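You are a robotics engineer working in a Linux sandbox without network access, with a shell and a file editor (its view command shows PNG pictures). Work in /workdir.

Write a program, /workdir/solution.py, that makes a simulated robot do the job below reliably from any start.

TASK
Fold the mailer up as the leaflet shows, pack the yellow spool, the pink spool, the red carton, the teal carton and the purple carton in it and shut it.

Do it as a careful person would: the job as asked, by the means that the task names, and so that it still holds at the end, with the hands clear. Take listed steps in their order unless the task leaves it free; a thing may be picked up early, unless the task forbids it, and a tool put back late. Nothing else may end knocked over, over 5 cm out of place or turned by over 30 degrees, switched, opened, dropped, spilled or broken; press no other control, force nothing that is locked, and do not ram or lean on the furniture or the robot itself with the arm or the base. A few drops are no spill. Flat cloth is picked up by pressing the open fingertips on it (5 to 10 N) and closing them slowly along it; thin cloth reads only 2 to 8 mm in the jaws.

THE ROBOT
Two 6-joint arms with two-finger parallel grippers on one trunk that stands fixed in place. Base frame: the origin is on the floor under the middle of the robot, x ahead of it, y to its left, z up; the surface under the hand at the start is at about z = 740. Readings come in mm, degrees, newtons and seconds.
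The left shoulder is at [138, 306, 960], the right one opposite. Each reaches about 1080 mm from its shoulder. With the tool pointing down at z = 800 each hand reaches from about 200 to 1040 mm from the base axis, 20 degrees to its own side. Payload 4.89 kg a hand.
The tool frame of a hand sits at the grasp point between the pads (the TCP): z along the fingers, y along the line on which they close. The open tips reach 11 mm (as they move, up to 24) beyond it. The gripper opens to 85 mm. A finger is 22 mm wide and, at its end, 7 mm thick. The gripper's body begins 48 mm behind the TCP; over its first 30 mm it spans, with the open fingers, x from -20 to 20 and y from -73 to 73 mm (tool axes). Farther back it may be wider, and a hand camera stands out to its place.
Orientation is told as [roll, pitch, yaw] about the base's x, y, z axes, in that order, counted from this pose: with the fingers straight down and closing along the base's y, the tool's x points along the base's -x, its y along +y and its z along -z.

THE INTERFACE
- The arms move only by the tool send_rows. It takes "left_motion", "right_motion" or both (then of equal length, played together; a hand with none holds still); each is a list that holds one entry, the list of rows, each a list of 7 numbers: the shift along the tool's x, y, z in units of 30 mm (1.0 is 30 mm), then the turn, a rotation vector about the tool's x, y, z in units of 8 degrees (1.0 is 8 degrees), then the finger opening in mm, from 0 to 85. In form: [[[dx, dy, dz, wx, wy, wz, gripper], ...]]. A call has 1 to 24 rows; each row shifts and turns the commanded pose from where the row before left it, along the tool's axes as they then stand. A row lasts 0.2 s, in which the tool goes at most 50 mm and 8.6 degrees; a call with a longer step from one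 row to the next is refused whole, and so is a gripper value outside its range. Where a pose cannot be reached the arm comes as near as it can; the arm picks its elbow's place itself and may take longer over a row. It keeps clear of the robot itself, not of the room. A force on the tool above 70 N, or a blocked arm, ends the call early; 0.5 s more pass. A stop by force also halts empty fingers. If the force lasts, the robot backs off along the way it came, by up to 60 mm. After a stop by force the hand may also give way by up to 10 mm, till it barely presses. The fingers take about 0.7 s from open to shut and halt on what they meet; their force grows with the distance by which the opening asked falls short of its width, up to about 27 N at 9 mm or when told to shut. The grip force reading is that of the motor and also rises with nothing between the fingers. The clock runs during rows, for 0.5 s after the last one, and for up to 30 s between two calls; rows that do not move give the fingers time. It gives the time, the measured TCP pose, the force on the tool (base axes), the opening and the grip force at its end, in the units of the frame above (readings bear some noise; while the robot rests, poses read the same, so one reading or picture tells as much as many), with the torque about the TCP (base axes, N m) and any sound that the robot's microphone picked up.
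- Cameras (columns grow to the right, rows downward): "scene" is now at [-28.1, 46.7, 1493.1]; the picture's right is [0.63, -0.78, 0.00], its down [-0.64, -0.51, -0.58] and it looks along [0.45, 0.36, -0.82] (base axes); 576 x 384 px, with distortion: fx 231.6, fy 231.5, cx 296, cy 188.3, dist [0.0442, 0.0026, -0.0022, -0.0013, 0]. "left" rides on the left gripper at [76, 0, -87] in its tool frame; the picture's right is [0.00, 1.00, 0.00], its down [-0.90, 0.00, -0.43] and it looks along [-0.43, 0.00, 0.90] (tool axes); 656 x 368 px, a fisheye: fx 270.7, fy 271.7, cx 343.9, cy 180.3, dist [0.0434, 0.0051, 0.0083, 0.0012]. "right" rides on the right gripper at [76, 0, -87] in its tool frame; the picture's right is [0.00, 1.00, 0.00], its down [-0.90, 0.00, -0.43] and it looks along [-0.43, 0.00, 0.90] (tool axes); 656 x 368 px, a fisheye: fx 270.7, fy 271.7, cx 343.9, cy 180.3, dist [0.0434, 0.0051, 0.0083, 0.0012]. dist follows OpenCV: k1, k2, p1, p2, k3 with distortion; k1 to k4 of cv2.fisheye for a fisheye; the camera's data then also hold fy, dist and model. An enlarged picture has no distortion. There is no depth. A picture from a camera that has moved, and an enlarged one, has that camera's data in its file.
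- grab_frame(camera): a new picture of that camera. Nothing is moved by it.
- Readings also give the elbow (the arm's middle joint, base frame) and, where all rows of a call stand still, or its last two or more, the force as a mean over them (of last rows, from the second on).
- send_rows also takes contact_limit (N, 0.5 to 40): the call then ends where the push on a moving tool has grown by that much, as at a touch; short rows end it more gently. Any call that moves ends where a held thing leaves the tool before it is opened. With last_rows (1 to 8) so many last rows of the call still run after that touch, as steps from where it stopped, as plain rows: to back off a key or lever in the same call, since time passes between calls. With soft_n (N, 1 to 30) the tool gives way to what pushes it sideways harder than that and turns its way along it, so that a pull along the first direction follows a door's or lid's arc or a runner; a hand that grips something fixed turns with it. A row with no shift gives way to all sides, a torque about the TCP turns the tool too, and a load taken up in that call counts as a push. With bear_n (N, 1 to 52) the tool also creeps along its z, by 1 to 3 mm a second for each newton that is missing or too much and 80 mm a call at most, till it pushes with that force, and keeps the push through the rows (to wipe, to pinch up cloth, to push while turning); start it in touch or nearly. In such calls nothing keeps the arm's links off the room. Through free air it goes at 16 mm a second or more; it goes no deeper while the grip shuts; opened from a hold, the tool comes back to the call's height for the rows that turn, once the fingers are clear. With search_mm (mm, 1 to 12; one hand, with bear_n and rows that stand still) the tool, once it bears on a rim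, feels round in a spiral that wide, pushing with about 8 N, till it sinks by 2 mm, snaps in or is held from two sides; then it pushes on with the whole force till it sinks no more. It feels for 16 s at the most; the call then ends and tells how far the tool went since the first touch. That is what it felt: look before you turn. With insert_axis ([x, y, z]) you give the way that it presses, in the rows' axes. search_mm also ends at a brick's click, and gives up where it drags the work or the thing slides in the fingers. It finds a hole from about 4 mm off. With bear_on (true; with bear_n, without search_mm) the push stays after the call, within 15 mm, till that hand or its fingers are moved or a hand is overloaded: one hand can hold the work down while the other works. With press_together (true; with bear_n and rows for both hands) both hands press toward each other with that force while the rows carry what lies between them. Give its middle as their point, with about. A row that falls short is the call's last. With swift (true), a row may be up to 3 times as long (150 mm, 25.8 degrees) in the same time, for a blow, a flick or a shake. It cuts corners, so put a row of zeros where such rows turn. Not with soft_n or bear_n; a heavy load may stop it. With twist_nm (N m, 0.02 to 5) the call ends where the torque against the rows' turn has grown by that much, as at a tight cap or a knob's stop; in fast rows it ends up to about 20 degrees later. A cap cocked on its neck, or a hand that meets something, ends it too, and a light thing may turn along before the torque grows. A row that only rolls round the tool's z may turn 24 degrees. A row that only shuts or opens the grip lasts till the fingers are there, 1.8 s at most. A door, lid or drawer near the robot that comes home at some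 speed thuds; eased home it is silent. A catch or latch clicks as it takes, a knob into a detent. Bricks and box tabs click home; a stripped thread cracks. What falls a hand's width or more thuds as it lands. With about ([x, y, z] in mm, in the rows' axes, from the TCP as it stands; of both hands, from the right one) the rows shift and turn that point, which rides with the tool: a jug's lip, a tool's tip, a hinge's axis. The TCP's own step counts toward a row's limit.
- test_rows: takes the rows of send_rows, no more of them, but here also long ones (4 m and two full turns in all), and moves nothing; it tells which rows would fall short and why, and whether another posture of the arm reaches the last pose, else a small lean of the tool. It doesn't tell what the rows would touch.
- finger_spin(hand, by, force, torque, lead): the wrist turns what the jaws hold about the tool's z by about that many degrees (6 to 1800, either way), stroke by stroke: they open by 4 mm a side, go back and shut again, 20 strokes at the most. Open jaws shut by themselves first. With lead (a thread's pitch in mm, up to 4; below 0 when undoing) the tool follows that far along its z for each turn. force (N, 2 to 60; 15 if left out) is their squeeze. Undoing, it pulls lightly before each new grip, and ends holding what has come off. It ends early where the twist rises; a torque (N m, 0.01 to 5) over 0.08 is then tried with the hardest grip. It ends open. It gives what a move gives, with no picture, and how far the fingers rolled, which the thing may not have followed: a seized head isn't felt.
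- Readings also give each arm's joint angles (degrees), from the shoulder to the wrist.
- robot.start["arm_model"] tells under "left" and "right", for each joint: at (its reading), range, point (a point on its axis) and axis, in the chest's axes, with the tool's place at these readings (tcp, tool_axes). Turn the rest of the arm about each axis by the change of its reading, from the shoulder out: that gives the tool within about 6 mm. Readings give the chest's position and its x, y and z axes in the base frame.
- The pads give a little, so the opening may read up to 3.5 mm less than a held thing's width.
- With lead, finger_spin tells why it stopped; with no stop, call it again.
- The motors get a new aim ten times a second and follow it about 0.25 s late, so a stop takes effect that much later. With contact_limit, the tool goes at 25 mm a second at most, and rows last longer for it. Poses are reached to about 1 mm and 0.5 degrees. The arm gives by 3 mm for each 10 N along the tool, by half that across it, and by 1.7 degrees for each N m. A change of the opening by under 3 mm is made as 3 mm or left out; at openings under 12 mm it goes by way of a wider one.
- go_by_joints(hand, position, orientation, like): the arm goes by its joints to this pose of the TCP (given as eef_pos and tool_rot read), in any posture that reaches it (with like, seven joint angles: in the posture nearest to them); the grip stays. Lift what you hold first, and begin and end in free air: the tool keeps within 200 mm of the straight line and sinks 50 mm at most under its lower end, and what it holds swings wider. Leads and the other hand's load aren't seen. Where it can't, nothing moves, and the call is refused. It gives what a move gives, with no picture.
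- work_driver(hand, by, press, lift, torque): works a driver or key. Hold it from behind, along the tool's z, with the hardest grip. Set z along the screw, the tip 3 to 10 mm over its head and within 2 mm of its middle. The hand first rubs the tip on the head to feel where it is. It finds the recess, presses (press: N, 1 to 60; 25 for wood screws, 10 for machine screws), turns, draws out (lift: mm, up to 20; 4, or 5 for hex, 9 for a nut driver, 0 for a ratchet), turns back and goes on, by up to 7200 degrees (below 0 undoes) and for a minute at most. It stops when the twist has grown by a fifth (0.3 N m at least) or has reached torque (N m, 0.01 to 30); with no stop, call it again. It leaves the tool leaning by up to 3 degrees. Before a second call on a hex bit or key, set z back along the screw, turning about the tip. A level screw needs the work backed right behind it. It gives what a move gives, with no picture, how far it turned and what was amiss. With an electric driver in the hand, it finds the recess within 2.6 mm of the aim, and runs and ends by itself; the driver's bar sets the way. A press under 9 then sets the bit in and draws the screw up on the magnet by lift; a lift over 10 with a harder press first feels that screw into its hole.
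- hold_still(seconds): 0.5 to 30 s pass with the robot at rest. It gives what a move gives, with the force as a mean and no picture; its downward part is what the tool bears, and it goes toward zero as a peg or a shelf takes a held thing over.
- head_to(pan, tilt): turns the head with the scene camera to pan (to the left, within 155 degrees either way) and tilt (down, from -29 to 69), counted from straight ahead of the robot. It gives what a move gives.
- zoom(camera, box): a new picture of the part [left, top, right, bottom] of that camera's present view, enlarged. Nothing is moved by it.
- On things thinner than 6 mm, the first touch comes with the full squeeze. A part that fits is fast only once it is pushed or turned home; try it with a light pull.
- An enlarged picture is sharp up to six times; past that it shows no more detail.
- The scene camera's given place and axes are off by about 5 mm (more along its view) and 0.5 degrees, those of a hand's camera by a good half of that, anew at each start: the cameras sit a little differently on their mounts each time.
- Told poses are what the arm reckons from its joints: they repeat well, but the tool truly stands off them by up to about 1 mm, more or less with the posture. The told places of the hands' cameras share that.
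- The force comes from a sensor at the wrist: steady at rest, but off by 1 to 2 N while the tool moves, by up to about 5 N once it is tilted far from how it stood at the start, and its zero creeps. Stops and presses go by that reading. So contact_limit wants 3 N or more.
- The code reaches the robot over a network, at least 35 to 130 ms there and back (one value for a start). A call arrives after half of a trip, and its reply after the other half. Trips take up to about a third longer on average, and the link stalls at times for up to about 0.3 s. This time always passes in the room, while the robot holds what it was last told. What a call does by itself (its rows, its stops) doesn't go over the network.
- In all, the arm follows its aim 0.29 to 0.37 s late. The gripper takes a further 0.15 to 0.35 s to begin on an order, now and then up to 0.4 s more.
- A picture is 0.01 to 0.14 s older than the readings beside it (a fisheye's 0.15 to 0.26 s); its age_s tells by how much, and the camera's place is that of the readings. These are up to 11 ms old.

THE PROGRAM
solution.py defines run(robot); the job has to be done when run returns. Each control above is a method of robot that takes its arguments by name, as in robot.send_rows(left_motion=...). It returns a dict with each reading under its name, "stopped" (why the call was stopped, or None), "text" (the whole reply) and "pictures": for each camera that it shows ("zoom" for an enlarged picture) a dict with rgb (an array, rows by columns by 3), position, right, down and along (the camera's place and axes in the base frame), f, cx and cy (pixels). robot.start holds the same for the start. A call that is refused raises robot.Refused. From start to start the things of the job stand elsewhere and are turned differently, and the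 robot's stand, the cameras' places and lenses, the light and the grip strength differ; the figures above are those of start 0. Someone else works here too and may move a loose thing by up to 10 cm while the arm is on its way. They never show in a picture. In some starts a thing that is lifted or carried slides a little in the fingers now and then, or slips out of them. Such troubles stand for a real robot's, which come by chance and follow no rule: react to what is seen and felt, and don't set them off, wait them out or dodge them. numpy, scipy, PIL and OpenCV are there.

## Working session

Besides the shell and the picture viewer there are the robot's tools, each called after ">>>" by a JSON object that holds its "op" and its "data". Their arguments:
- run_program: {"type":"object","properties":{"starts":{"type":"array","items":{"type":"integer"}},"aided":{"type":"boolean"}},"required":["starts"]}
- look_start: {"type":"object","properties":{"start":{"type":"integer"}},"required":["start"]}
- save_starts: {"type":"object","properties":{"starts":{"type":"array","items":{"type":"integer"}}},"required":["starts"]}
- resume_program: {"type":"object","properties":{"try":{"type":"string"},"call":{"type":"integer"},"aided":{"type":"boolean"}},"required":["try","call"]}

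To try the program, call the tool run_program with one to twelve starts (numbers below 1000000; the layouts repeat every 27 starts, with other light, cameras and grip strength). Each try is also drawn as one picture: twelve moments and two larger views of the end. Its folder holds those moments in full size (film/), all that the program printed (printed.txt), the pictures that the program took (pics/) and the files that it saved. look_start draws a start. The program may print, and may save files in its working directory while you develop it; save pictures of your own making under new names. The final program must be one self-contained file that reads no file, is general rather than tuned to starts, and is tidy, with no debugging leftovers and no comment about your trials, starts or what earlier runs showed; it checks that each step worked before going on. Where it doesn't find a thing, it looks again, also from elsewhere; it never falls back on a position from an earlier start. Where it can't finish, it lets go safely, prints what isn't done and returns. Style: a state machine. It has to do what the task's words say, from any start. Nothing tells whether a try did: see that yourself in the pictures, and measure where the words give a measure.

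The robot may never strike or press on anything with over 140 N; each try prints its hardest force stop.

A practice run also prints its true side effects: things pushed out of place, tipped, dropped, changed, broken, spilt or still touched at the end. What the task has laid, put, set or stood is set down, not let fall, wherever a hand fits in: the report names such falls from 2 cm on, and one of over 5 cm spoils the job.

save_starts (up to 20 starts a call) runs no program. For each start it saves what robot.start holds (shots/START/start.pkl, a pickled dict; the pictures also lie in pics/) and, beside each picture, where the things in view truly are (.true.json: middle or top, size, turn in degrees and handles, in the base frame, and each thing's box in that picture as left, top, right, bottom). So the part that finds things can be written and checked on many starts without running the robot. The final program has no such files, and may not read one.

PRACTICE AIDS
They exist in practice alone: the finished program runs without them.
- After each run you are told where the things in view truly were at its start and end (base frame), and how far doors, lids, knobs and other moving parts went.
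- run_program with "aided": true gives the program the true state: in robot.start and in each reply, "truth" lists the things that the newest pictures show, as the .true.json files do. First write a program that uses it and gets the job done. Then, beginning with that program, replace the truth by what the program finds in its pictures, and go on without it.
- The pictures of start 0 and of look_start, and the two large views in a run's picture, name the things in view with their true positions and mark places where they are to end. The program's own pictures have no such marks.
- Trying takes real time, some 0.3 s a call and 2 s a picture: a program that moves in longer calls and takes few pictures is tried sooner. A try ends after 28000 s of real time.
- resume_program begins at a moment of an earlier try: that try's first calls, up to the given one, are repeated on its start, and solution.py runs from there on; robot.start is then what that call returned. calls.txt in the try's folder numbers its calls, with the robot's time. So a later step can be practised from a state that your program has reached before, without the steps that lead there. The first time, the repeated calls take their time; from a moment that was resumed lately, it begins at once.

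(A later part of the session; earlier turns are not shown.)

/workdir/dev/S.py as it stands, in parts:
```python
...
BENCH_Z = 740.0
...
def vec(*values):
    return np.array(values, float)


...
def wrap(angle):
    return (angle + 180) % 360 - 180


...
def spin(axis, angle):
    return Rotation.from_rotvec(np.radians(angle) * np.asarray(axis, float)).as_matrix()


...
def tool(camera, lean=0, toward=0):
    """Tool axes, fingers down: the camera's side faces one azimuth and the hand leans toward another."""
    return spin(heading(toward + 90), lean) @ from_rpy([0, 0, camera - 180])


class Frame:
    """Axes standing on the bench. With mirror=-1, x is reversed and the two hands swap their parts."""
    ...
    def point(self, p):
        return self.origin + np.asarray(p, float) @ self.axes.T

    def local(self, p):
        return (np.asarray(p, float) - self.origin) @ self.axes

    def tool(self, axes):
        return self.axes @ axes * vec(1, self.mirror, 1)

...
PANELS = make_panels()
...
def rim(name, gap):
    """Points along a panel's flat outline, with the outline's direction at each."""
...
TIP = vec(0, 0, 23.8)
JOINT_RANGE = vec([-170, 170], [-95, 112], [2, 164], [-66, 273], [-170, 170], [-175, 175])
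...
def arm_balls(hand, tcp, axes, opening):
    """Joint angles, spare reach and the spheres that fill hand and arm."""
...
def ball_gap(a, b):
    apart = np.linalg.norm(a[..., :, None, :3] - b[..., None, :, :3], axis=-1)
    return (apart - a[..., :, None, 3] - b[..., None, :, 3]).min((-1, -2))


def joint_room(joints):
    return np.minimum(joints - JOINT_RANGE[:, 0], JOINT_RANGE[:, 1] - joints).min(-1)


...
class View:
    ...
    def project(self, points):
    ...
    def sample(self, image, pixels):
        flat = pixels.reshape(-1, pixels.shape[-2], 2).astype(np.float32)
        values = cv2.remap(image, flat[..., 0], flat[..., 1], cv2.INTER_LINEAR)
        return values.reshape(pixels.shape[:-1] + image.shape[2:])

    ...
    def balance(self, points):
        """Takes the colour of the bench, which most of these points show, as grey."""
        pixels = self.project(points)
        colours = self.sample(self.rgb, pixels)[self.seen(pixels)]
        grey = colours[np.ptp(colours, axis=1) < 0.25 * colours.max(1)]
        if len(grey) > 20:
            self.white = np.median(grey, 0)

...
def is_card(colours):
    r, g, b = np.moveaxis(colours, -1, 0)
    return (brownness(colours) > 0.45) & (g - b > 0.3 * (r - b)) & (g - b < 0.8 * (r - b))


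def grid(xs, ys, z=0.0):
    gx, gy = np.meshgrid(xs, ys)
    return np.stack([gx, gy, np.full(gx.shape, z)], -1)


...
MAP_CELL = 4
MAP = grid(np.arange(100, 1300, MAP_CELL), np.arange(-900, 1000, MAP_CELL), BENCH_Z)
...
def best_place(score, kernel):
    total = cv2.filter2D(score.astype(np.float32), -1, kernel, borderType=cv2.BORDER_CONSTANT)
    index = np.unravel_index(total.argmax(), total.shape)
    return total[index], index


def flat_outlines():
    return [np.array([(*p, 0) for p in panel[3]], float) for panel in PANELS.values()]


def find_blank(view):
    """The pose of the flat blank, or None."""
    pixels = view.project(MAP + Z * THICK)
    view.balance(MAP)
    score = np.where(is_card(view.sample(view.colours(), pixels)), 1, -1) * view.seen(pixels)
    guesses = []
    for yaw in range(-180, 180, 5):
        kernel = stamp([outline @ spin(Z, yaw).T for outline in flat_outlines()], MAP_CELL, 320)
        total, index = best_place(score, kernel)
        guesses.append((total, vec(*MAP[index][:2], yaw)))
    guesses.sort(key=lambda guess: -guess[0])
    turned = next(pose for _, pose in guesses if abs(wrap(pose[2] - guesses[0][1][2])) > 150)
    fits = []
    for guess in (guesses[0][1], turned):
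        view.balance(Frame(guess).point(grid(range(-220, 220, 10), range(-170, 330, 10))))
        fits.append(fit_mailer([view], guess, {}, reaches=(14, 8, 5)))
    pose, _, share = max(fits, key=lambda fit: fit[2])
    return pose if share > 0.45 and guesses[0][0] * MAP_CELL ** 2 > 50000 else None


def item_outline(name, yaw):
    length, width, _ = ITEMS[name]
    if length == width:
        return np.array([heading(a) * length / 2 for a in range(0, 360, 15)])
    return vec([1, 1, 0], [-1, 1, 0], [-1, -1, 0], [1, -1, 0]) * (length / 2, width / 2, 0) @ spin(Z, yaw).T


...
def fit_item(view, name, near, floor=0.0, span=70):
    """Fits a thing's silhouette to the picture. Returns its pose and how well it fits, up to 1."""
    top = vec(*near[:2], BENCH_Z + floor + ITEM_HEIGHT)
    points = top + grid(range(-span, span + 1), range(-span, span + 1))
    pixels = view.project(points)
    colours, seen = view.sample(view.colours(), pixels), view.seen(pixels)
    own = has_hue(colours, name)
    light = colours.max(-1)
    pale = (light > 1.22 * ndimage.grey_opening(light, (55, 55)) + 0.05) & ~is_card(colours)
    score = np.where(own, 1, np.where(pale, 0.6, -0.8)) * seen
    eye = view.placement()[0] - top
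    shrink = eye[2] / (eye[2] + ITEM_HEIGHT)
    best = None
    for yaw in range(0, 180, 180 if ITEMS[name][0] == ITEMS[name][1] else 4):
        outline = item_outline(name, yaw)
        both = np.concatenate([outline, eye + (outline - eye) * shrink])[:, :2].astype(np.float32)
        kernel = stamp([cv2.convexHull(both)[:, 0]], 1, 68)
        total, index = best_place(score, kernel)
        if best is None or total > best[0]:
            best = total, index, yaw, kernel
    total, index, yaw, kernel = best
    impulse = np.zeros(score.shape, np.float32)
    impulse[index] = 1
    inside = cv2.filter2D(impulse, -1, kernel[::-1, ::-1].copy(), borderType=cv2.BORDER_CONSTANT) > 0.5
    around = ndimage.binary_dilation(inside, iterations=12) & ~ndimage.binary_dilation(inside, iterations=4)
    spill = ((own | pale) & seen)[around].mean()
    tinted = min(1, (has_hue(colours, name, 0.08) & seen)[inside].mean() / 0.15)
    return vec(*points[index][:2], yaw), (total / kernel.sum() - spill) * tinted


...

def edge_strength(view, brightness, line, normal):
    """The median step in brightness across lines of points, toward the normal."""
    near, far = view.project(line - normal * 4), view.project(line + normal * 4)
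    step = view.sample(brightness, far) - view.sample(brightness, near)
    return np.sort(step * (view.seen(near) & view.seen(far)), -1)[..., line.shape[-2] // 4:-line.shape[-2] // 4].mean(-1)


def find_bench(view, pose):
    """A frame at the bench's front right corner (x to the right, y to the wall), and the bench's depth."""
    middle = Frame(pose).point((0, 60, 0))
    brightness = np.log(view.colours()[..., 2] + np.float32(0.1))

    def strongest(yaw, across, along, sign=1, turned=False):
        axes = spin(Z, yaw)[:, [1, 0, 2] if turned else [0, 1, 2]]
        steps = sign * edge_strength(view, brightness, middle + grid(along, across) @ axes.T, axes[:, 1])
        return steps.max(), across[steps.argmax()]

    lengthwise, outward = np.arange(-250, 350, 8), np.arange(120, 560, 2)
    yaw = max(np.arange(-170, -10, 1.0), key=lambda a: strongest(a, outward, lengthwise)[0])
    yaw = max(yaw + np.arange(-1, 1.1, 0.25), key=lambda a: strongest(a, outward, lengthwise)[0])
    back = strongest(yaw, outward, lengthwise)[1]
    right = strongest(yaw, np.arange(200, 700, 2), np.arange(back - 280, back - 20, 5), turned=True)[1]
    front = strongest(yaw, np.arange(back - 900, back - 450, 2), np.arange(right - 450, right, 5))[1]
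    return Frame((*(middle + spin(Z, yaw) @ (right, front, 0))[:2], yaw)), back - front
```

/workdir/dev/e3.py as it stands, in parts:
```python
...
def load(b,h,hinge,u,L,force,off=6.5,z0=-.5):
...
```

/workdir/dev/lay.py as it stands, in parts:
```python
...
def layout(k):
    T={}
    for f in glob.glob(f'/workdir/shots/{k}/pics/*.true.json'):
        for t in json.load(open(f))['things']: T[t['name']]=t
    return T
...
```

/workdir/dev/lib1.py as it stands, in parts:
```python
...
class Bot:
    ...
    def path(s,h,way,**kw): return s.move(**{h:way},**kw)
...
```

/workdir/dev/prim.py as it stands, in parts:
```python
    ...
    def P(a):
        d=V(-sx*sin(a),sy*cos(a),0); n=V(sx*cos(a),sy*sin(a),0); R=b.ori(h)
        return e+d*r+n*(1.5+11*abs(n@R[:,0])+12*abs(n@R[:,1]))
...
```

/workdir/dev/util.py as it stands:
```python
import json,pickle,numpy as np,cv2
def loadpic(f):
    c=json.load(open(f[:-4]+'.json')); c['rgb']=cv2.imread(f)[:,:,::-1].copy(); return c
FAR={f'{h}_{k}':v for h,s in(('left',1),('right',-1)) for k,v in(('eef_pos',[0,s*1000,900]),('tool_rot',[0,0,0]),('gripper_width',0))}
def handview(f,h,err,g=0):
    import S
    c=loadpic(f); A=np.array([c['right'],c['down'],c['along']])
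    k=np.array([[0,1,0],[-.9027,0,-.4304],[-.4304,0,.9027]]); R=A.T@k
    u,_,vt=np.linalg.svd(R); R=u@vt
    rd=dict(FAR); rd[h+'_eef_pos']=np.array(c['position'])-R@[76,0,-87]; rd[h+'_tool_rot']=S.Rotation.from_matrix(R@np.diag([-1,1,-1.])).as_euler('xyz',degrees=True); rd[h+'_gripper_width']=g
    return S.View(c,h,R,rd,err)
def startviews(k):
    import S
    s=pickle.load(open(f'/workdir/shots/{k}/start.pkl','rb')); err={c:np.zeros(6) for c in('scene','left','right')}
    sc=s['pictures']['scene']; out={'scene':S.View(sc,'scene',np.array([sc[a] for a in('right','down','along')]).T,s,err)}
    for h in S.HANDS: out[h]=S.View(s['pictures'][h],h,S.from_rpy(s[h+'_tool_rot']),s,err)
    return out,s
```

```bash
cd /workdir/src; python3 - <<'E'
s=open('e_find.py').read()
s=s.replace("""    pale = (light > 1.22 * ndimage.grey_opening(light, (55, 55)) + 0.05) & ~is_card(colours)
""","""    ground = np.maximum(ndimage.grey_opening(light, (55, 55)), np.percentile(light, 35))
    pale = (light > 1.22 * ground + 0.05) & ~is_card(colours)
""")
s=s.replace("total, index = best_place(score, kernel)\n        if best is None","total, index = best_place(score, cv2.GaussianBlur(kernel, (0, 0), 2))\n        if best is None")
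i=s.index("def edge_strength"); j=s.index("def find_bench")
s=s[:i]+'''def edge_strength(view, brightness, lines, normal):
    """The typical rise in brightness across each line of points, toward the normal."""
    near, far = view.project(lines - normal * 4), view.project(lines + normal * 4)
    seen = view.seen(near) & view.seen(far)
    rise = np.clip(view.sample(brightness, far) - view.sample(brightness, near), -0.3, 0.3)
    return (rise * seen).sum(-1) / (seen.sum(-1) + 0.3 * seen.shape[-1])


'''+s[j:]
i=s.index("def find_bench")
s=s[:i]+'''def find_bench(view, pose):
    """A frame at the bench's front right corner (x to the right, y to the wall), and the bench's depth."""
    middle = Frame(pose).point((0, 60, 0))
    brightness = np.log(view.colours()[..., 2] + np.float32(0.1))

    def strongest(yaw, across, along, turned=False):
        axes = spin(Z, yaw)[:, [1, 0, 2] if turned else [0, 1, 2]]
        rises = edge_strength(view, brightness, middle + grid(along, across) @ axes.T, axes[:, 1])
        return rises.max(), across[rises.argmax()]

    lengthwise, outward = np.arange(-250, 350, 8), np.arange(120, 560, 2)
    yaw = max(np.arange(-170, -10, 1.0), key=lambda a: strongest(a, outward, lengthwise)[0])
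    yaw = max(yaw + np.arange(-1, 1.1, 0.25), key=lambda a: strongest(a, outward, lengthwise)[0])
    back = strongest(yaw, outward, lengthwise)[1]
    right = strongest(yaw, np.arange(200, 700, 2), np.arange(back - 550, back - 20, 5), turned=True)[1]
    front = strongest(yaw, np.arange(back - 900, back - 450, 2), np.arange(right - 600, right, 5))[1]
    return Frame((*(middle + spin(Z, yaw) @ (right, front, 0))[:2], yaw)), back - front


def map_mask(outlines):
    """The map's cells inside these outlines."""
    mask = np.zeros(MAP.shape[:2], np.uint8)
    for outline in outlines:
        cells = (outline[:, :2] - MAP[0, 0, :2]) / MAP_CELL
        cv2.fillPoly(mask, [np.round(cells * 8).astype(np.int32)], 1, shift=3)
    return mask > 0


def distance_map(mask):
    """Each cell's distance from the nearest cell of the mask."""
    return ndimage.distance_transform_edt(~mask) * MAP_CELL if mask.any() else np.full(mask.shape, 1e3)


def on_map(values, points):
    cells = np.round((points[..., :2] - MAP[0, 0, :2]) / MAP_CELL).astype(int)
    return values[np.clip(cells[..., 1], 0, MAP.shape[0] - 1), np.clip(cells[..., 0], 0, MAP.shape[1] - 1)]


def blank_mask(pose):
    return map_mask([Frame(pose).point(outline) for outline in flat_outlines()])


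def item_mask(name, pose):
    return map_mask([vec(*pose[:2], 0) + item_outline(name, pose[2])])


class Room:
    """The bench, the wall behind it and whatever stands on it that is no part of the job."""

    def __init__(self, bench, depth):
        self.bench, self.depth = bench, depth
        self.top = self.inset(MAP) > 0
        self.tall = self.low = np.full(MAP.shape[:2], 1e3)

    def inset(self, points):
        """How far points lie inside the bench's edges."""
        x, y, _ = np.moveaxis(self.bench.local(points), -1, 0)
        return np.minimum(np.minimum(-x, y), self.depth - y)

    def add_obstacles(self, views, known):
        """Whatever no picture shows as bare bench is an obstacle; the large ones count as tall."""
        bare = distance_map(known) < 14
        for view in views:
            pixels = view.project(MAP)
            colours = view.sample(view.colours(), pixels)
            light = colours.max(-1)
            bare |= view.seen(pixels) & (np.ptp(colours, axis=-1) < 0.14 * light) & (light > 0.45) & (light < 1.25)
        taken = ndimage.binary_opening(~bare & (self.inset(MAP) > 16), iterations=1)
        labels, count = ndimage.label(ndimage.binary_closing(taken, iterations=2))
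        areas = np.bincount(labels.ravel(), minlength=count + 1) * MAP_CELL ** 2
        self.tall = distance_map(ndimage.binary_fill_holes((labels > 0) & (areas[labels] > 9000)))
        self.low = np.minimum(self.tall, distance_map((labels > 0) & (areas[labels] > 250)))

    def clearance(self, balls):
        """The least distance of an arm's spheres from the wall, the obstacles and the robot's trunk."""
        centres, height = balls[..., :3], balls[..., 2] - BENCH_Z
        distances = (self.depth - self.bench.local(centres)[..., 1],
                     np.hypot(on_map(self.tall, centres), np.maximum(height - 270, 0)),
                     np.hypot(on_map(self.low, centres), np.maximum(height - 35, 0)),
                     np.hypot(np.maximum(centres[..., 0] - 150, 0), np.maximum(height - 65, 0)))
        return (np.min(distances, 0) - balls[..., 3])[..., :-7].min(-1)
'''
open('e_find.py','w').write(s)
E
cat > f_plan.py <<'E'


# ---------------------------------------------------------------- choosing where to work

UPRIGHT, SIDEWAYS, BACKWARD = tool(-90), tool(0), tool(90)
HOLD_BESIDE, HOLD_BEHIND, HOLD_BEFORE = tool(-90, 15, 180), tool(120, 28, 110), tool(-110, 25, -110)
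HOLD_CORNER, STRADDLE, TUCK = tool(180, 22, 200), tool(180, 18, 180), tool(180, 30, -90)
CORNER = vec(-93, -68.5, 53)
POSTURES = {  # the left hand's and the right hand's fingertips at the outermost moments of each part of the job
    "sides": [(((-55, 0, 3), HOLD_BESIDE), (p, UPRIGHT)) for p in ((165, 0, 0), (145, -95, 24), (145, 95, 24))]
    + [(((-40, 200, 3), HOLD_BESIDE), ((155, 200, 0), UPRIGHT))],
    "front": [(((10, 20, 3), HOLD_BEHIND), ((25, -190, 0), SIDEWAYS)),
              (((10, 20, 3), HOLD_BEHIND), ((25, -50, 50), tool(0, 14, 0))),
              (((-60, -61, 14), STRADDLE), ((25, -50, 50), tool(0, 14, 0)))],
    "lid": [(((0, 160, 3), HOLD_BEFORE), ((0, 312, 0), SIDEWAYS)),
            ((CORNER, HOLD_CORNER), ((40, 53, 189), tool(0, 42, -90))),
            ((CORNER, HOLD_CORNER), ((0, 262, 55), BACKWARD)),
            ((CORNER, HOLD_CORNER), ((0, 30, 70), BACKWARD)),
            (((0, -62, 70), TUCK), ((0, 30, 70), BACKWARD))],
}
FINGER_SPOTS = vec([168, 0, 0], [-168, 0, 0], [157, 200, 0], [-157, 200, 0], [40, -192, 0], [-40, -192, 0],
                   [0, 312, 0])
OUTLINE = np.concatenate([rim(name, 25)[0] for name in PANELS])
MIDDLE = vec(0, 60, 0)


def carry_points(poses, points):
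    """Points of the mailer's frame, in the base frame, for each of many poses."""
    turns = Rotation.from_euler("z", poses[:, 2:], degrees=True).as_matrix()
    return points @ turns.transpose(0, 2, 1) + np.c_[poses[:, :2], np.full(len(poses), BENCH_Z)][:, None]


def arm_ease(room, hand, tcp, axes, opening=0):
    """How comfortably the arm takes these poses (about mm, below 0 if it cannot), and its spheres."""
    joints, spare, balls = arm_balls(hand, tcp, axes, opening)
    return np.minimum(np.minimum(spare - 8, joint_room(joints) * 2 - 6), room.clearance(balls)), balls


def posture_ease(room, poses, part, mirror):
    own = Frame(mirror=mirror)
    turns = Rotation.from_euler("z", poses[:, 2:], degrees=True).as_matrix()
    eases = []
    for pair in POSTURES[part]:
        arms = []
        for hand, (tip, axes) in zip((own.left, own.right), pair):
            axes = turns @ own.tool(axes)
            ease, balls = arm_ease(room, hand, carry_points(poses, own.axes[None] @ tip)[:, 0] - axes @ TIP, axes)
            eases.append(ease)
            arms.append(balls)
        eases.append(ball_gap(arms[0][:, 17:-7], arms[1][:, 17:-7]) + 10)
    return np.min(eases, 0)


def work_ease(room, poses):
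    """How much room the whole job has at each pose, and the better mirror for the front and for the lid."""
    ease = {(part, mirror): posture_ease(room, poses, part, mirror) for part in POSTURES for mirror in (1, -1)}
    outline = carry_points(poses, OUTLINE)
    worst = np.min([ease["sides", 1], ease["sides", -1], np.maximum(ease["front", 1], ease["front", -1]),
                    np.maximum(ease["lid", 1], ease["lid", -1]),
                    room.inset(carry_points(poses, FINGER_SPOTS)).min(1) - 5, room.inset(outline).min(1) + 15,
                    on_map(room.low, outline).min(1) - 5], 0)
    return worst, {part: np.where(ease[part, 1] + 3 >= ease[part, -1], 1, -1) for part in ("front", "lid")}


def work_places(room, pose):
    """Poses at which the whole job can be done, the best first."""
    spots = room.bench.point(grid(np.arange(-640, -150, 25), np.arange(130, 360, 20)).reshape(-1, 3))
    poses = np.array([pose] + [(*spot[:2], yaw) for spot in spots for yaw in range(-150, -45, 10)])
    poses = poses[room.inset(carry_points(poses, FINGER_SPOTS)).min(1) > 5]
    ease = np.concatenate([work_ease(room, part)[0] for part in np.array_split(poses, len(poses) // 200 + 1)])
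    effort = np.linalg.norm(poses[:, :2] - pose[:2], axis=1) / 60 + abs(wrap(poses[:, 2] - pose[2])) / 15
    order = np.argsort(effort - np.minimum(ease, 35))
    return poses[order], ease[order]
E
../dev/cat; cd ../dev; cat >> util.py <<'E'
def survey(k):
    import S,os
    from lay import layout
    f=f'/workdir/dev/cache/{k}.pkl'
    if os.path.exists(f): return pickle.load(open(f,'rb'))
    vs,s=startviews(k); v=vs['scene']; T=layout(k); m=T['mailer']; p=S.vec(*m['centre'][:2],m['yaw'])
    p0=S.find_blank(v); v.errors['scene'][:3]=v.mount.T@[*(p-p0)[:2],0]
    for w in vs.values(): w.balance(S.Frame(p).point(S.grid(range(-260,260,10),range(-170,330,10))))
    room=S.Room(*S.find_bench(v,p)); items={n:S.vec(*T[n]['centre'][:2],T[n]['yaw']) for n in S.ITEMS}
    known=S.blank_mask(p)
    for n in items: known|=S.distance_map(S.item_mask(n,items[n]))<10
    room.add_obstacles(list(vs.values()),known)
    os.makedirs('/workdir/dev/cache',exist_ok=True); pickle.dump((room,p,items),open(f,'wb')); return room,p,items
E
cat > t5.py <<'E'
from S import *
from util import *
import time
np.set_printoptions(suppress=True,precision=0,linewidth=200)
ims=[]
for k in range(27):
    room,p,items=survey(k); t=time.time(); P,e=work_places(room,p); w=P[0]; _,mi=work_ease(room,P[:1])
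    print(k,p,'bench',room.bench.origin[:2],room.depth,'->',w,e[0].round(),e.max().round(),(e>10).sum(),{a:int(b[0]) for a,b in mi.items()},round(time.time()-t,1))
    im=np.zeros(MAP.shape[:2]+(3,),np.uint8); im[room.top]=90; im[room.low==0]=(0,0,255); im[room.tall==0]=(255,255,255); im[blank_mask(p)]=(60,120,180); im[blank_mask(w)]+=np.uint8([0,70,0])
    for n in items: im[item_mask(n,items[n])]=(255,200,0)
    im=np.ascontiguousarray(im.transpose(1,0,2)[::-1,::-1][:, 20:400]); cv2.putText(im,str(k),(5,20),0,.7,(0,255,255),2); ims.append(cv2.resize(im,None,fx=.75,fy=.75))
ims.append(ims[0]*0); cv2.imwrite('m.png',np.vstack([np.hstack(ims[i:i+7]) for i in range(0,28,7)]))
E
rm -rf cache; python3 t5.py
```

```text
0 [454. 372. -82.] bench [246. -41.] 646 -> [520. 169. -70.] 26.0 29.0 78 {'front': -1, 'lid': -1} 1.2
1 [ 646.  -77. -149.] bench [ 163. -258.] 650 -> [ 625. -103.  -50.] 37.0 50.0 86 {'front': 1, 'lid': -1} 1.4
2 [ 673.   45. -137.] bench [ 184. -107.] 628 -> [574. -19. -70.] 42.0 57.0 234 {'front': 1, 'lid': -1} 0.9
3 [ 724.    4. -153.] bench [ 227. -144.] 620 -> [598. -68. -60.] 43.0 56.0 114 {'front': 1, 'lid': -1} 1.0
4 [ 756.    4. -139.] bench [ 250. -185.] 644 -> [ 621. -109.  -50.] 38.0 48.0 47 {'front': 1, 'lid': -1} 1.0
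5 [427. 375. -94.] bench [251. -39.] 644 -> [ 564.  248. -140.] 28.0 28.0 70 {'front': -1, 'lid': 1} 0.9
6 [ 627.   62. -165.] bench [ 181. -108.] 632 -> [588.  -2. -70.] 38.0 61.0 255 {'front': 1, 'lid': -1} 1.0
7 [ 592.    5. -106.] bench [ 347. -483.] 642 -> [ 548.    3. -150.] 22.0 22.0 18 {'front': -1, 'lid': 1} 0.9
8 [399. 426. -93.] bench [257. -39.] 634 -> [507. 151. -70.] 27.0 27.0 64 {'front': -1, 'lid': -1} 0.9
9 [ 722.  -98. -112.] bench [ 222. -212.] 636 -> [ 625. -135.  -50.] 39.0 48.0 65 {'front': 1, 'lid': -1} 1.0
10 [ 621.   28. -140.] bench [ 179. -188.] 630 -> [603. -60. -60.] 42.0 57.0 175 {'front': 1, 'lid': -1} 1.0
11 [ 720.   13. -117.] bench [ 213. -141.] 638 -> [603. -54. -60.] 42.0 55.0 144 {'front': 1, 'lid': -1} 1.0
12 [587. 353. -54.] bench [316. -91.] 634 -> [ 540.  228. -140.] 30.0 30.0 59 {'front': -1, 'lid': 1} 0.9
13 [ 704.   -7. -134.] bench [ 217. -146.] 638 -> [606. -54. -50.] 35.0 52.0 126 {'front': 1, 'lid': -1} 1.0
14 [426.  31. -87.] bench [ 254. -490.] 642 -> [ 464.  -50. -150.] 38.0 38.0 85 {'front': -1, 'lid': 1} 0.9
15 [675.  67.  17.] bench [ 177. -113.] 642 -> [580. -37. -50.] 51.0 59.0 286 {'front': 1, 'lid': -1} 1.2
16 [ 688.  102. -168.] bench [ 184. -111.] 628 -> [591.  -1. -70.] 36.0 62.0 235 {'front': 1, 'lid': -1} 1.0
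17 [ 683.  115. -144.] bench [ 175. -105.] 644 -> [ 525.  -86. -110.] 35.0 53.0 263 {'front': 1, 'lid': 1} 1.0
18 [459. 306. -86.] bench [310. -94.] 642 -> [ 578.  224. -130.] 36.0 36.0 136 {'front': -1, 'lid': 1} 1.3
19 [623. 449. 107.] bench [245. -42.] 652 -> [ 559.  244. -140.] 28.0 29.0 85 {'front': -1, 'lid': 1} 1.3
20 [ 681.  124. -132.] bench [200. -92.] 648 -> [ 567.  -49. -110.] 34.0 61.0 240 {'front': -1, 'lid': 1} 1.1
21 [ 694.  -53. -128.] bench [ 168. -188.] 648 -> [ 554. -129. -110.] 34.0 56.0 195 {'front': 1, 'lid': 1} 1.4
22 [635. 385.  61.] bench [253. -44.] 646 -> [ 563.  246. -140.] 28.0 28.0 75 {'front': -1, 'lid': 1} 1.4
23 [ 776.   58. -159.] bench [ 316. -197.] 630 -> [ 637. -139.  -50.] 18.0 18.0 4 {'front': 1, 'lid': -1} 1.5
24 [ 759.   49. -148.] bench [ 227. -124.] 652 -> [618. -38. -60.] 37.0 57.0 127 {'front': 1, 'lid': -1} 1.6
25 [ 563.  372. -108.] bench [262. -88.] 632 -> [ 551.  228. -140.] 31.0 33.0 132 {'front': -1, 'lid': 1} 0.9
26 [ 693. -156.  151.] bench [ 181. -185.] 640 -> [ 548. -138. -110.] 33.0 51.0 164 {'front': 1, 'lid': 1} 1.0
```

View /workdir/dev/m.png

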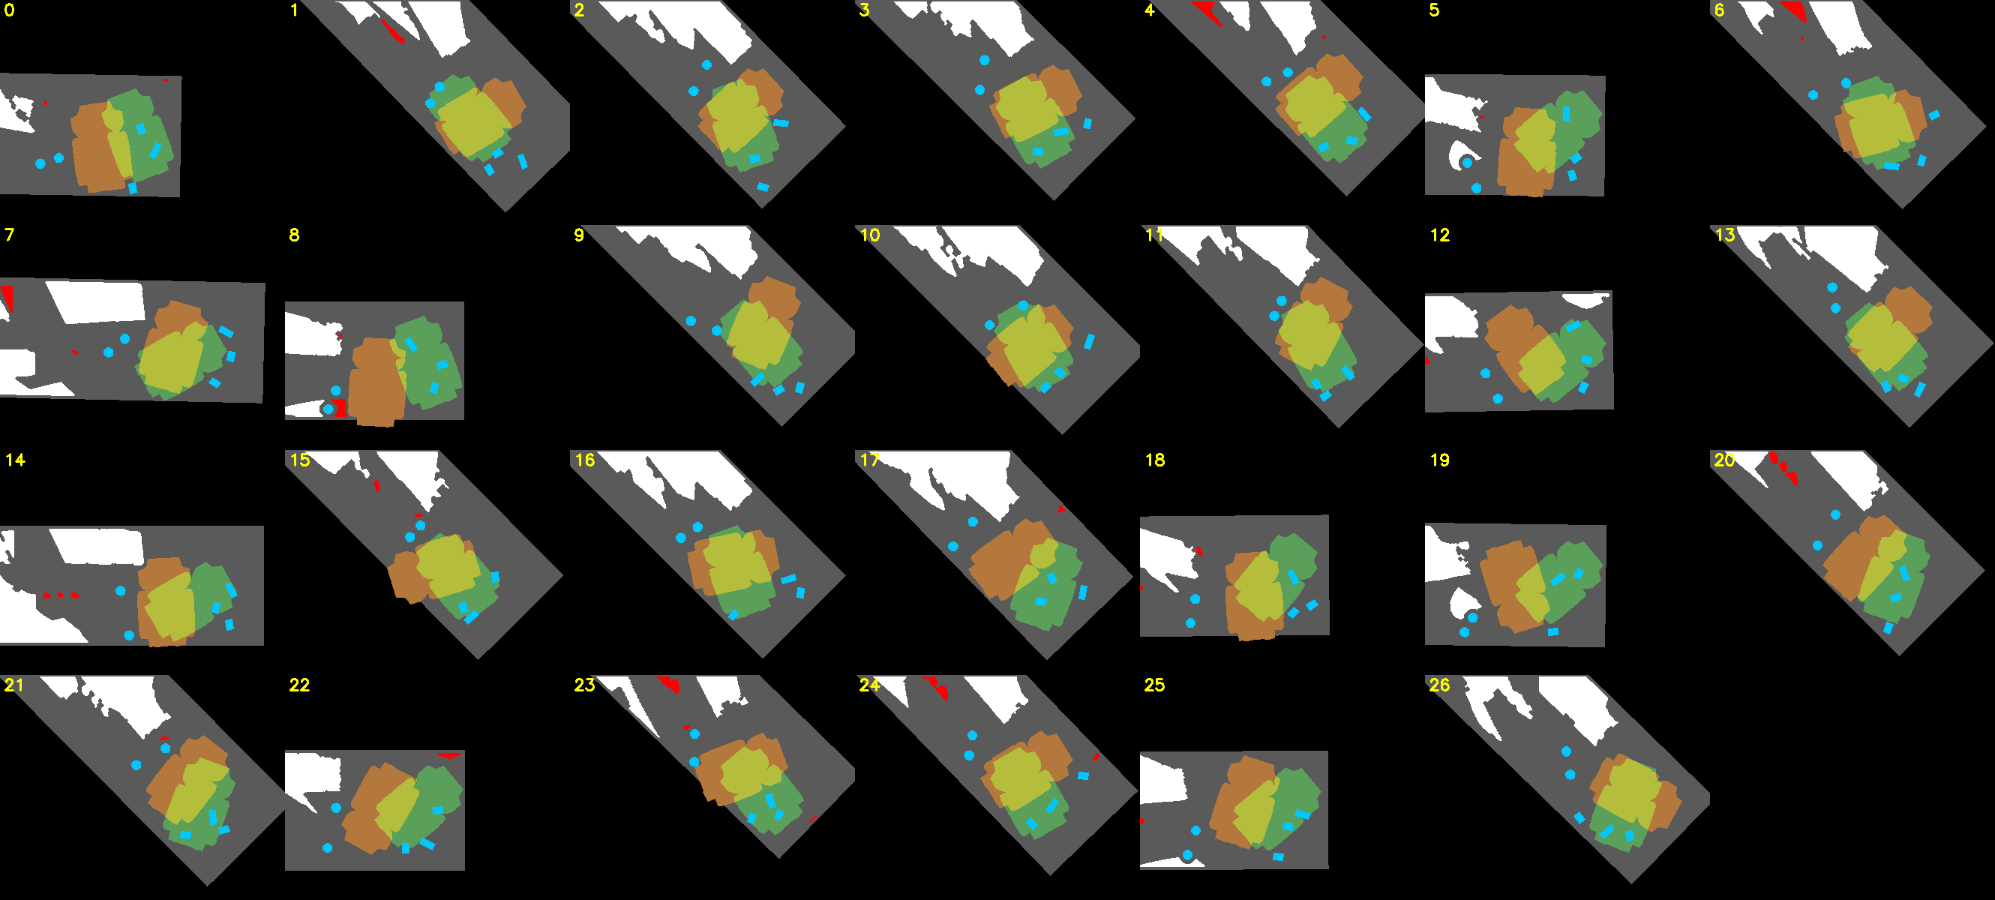

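```bash
cd /workdir/dev; cat > t6.py <<'E'
from S import *
from util import *
np.set_printoptions(suppress=True,precision=0,linewidth=220)
def detail(room,w):
    F=lambda m:Frame(w,m); out=[]
    for part in POSTURES:
        for m in(1,-1):
            f=F(m); s=[]
            for i,pair in enumerate(POSTURES[part]):
                arms=[]
                for h,(tip,ax) in zip((f.left,f.right),pair):
                    A=f.tool(ax); q,sp,b=arm_balls(h,f.point(tip)-A@TIP,A,0); arms.append(b)
                    for n,v in(('reach',sp-8),(f'joint{np.minimum(q-JOINT_RANGE[:,0],JOINT_RANGE[:,1]-q).argmin()+1}',joint_room(q)*2-6),('room',room.clearance(b))):
                        if v<15: s.append(f'{i}{h[0]}:{n}{v:.0f}')
                g=ball_gap(arms[0][17:-7],arms[1][17:-7])+10
                if g<15: s.append(f'{i}gap{g:.0f}')
            out.append(f'{part}{m:+d}[{" ".join(s)}]')
    print(w,*out,'spots',room.inset(Frame(w).point(FINGER_SPOTS)).min().round())
for k,w in((7,(592,5,-106)),(7,(555,-20,-100)),(14,(455,10,-87)),(10,(621,28,-140)),(10,(590,0,-130)),(4,(680,-30,-130)),(23,(720,-50,-130)),(23,(690,-80,-110)),(0,(470,300,-90)),(0,(470,220,-90)),(18,(520,220,-90))):
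    print(k,end=' '); detail(survey(k)[0],vec(*w))
E
python3 t6.py
```

```text
7 [ 592.    5. -106.] sides+1[3l:room-16] sides-1[3l:room-20] front+1[] front-1[] lid+1[] lid-1[0l:reach-54 0l:joint3-10 0l:room-2 2l:reach-10 2l:joint3-10 3l:joint64 4l:joint64] spots 38.0
7 [ 555.  -20. -100.] sides+1[] sides-1[3l:room-9] front+1[] front-1[] lid+1[] lid-1[0l:reach-25 0l:joint3-10 0l:room-2 2l:joint612] spots 2.0
14 [455.  10. -87.] sides+1[3l:room5] sides-1[3l:room-28] front+1[] front-1[] lid+1[] lid-1[0l:room-44 2l:room7] spots 7.0
10 [ 621.   28. -140.] sides+1[3l:reach9] sides-1[3l:reach-5 3l:joint38] front+1[0l:joint6-3 0gap10 1l:joint6-3] front-1[] lid+1[] lid-1[0l:reach-72 0l:joint3-10 0gap3 2l:reach-27 2l:joint3-10 4gap-33] spots -35.0
10 [ 590.    0. -130.] sides+1[] sides-1[] front+1[] front-1[] lid+1[] lid-1[0l:reach-71 0l:joint3-10 2l:reach-26 2l:joint3-10 3l:joint69 4l:joint69 4gap8] spots -37.0
4 [ 680.  -30. -130.] sides+1[3l:reach-61 3l:joint3-10] sides-1[3l:reach-70 3l:joint3-10] front+1[0l:reach-1 0l:joint615 1l:reach-1 1l:joint615] front-1[] lid+1[] lid-1[0l:reach-161 0l:joint3-10 2l:reach-115 2l:joint3-10 3l:joint611 4l:joint611 4gap12] spots 1.0
23 [ 720.  -50. -130.] sides+1[3l:reach-106 3l:joint3-10] sides-1[2l:reach-11 2l:joint3-10 3l:reach-115 3l:joint3-10] front+1[0l:reach-45 0l:joint3-10 1l:reach-45 1l:joint3-10] front-1[] lid+1[0r:reach3] lid-1[0l:reach-206 0l:joint3-10 2l:reach-159 2l:joint3-10 3l:joint611 4l:joint611 4gap5] spots -8.0
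23 [ 690.  -80. -110.] sides+1[3l:reach-57 3l:joint3-10] sides-1[3l:reach-51 3l:joint3-10] front+1[0l:reach-21 0l:joint3-10 1l:reach-21 1l:joint3-10] front-1[] lid+1[0r:reach-35 0r:joint3-10 2r:reach1] lid-1[0l:reach-189 0l:joint3-10 2l:reach-144 2l:joint3-10 3l:joint61 4l:joint61] spots -5.0
0 [470. 300. -90.] sides+1[] sides-1[] front+1[] front-1[0l:joint3-9] lid+1[0r:reach-103 0r:joint3-10 2r:reach-73 2r:joint3-10 4l:joint3-4] lid-1[2l:joint6-14 3l:joint6-12 4l:joint6-12] spots 25.0
0 [470. 220. -90.] sides+1[] sides-1[] front+1[] front-1[0l:joint34] lid+1[0r:reach-48 0r:joint3-10 2r:reach-15 2r:joint3-10 4l:joint311] lid-1[2l:joint6-5 3l:joint61 4l:joint61] spots 27.0
18 [520. 220. -90.] sides+1[] sides-1[] front+1[] front-1[] lid+1[0r:reach-86 0r:joint3-10 2r:reach-52 2r:joint3-10] lid-1[2l:joint6-6 3l:joint6-1 4l:joint6-1] spots 20.0
```

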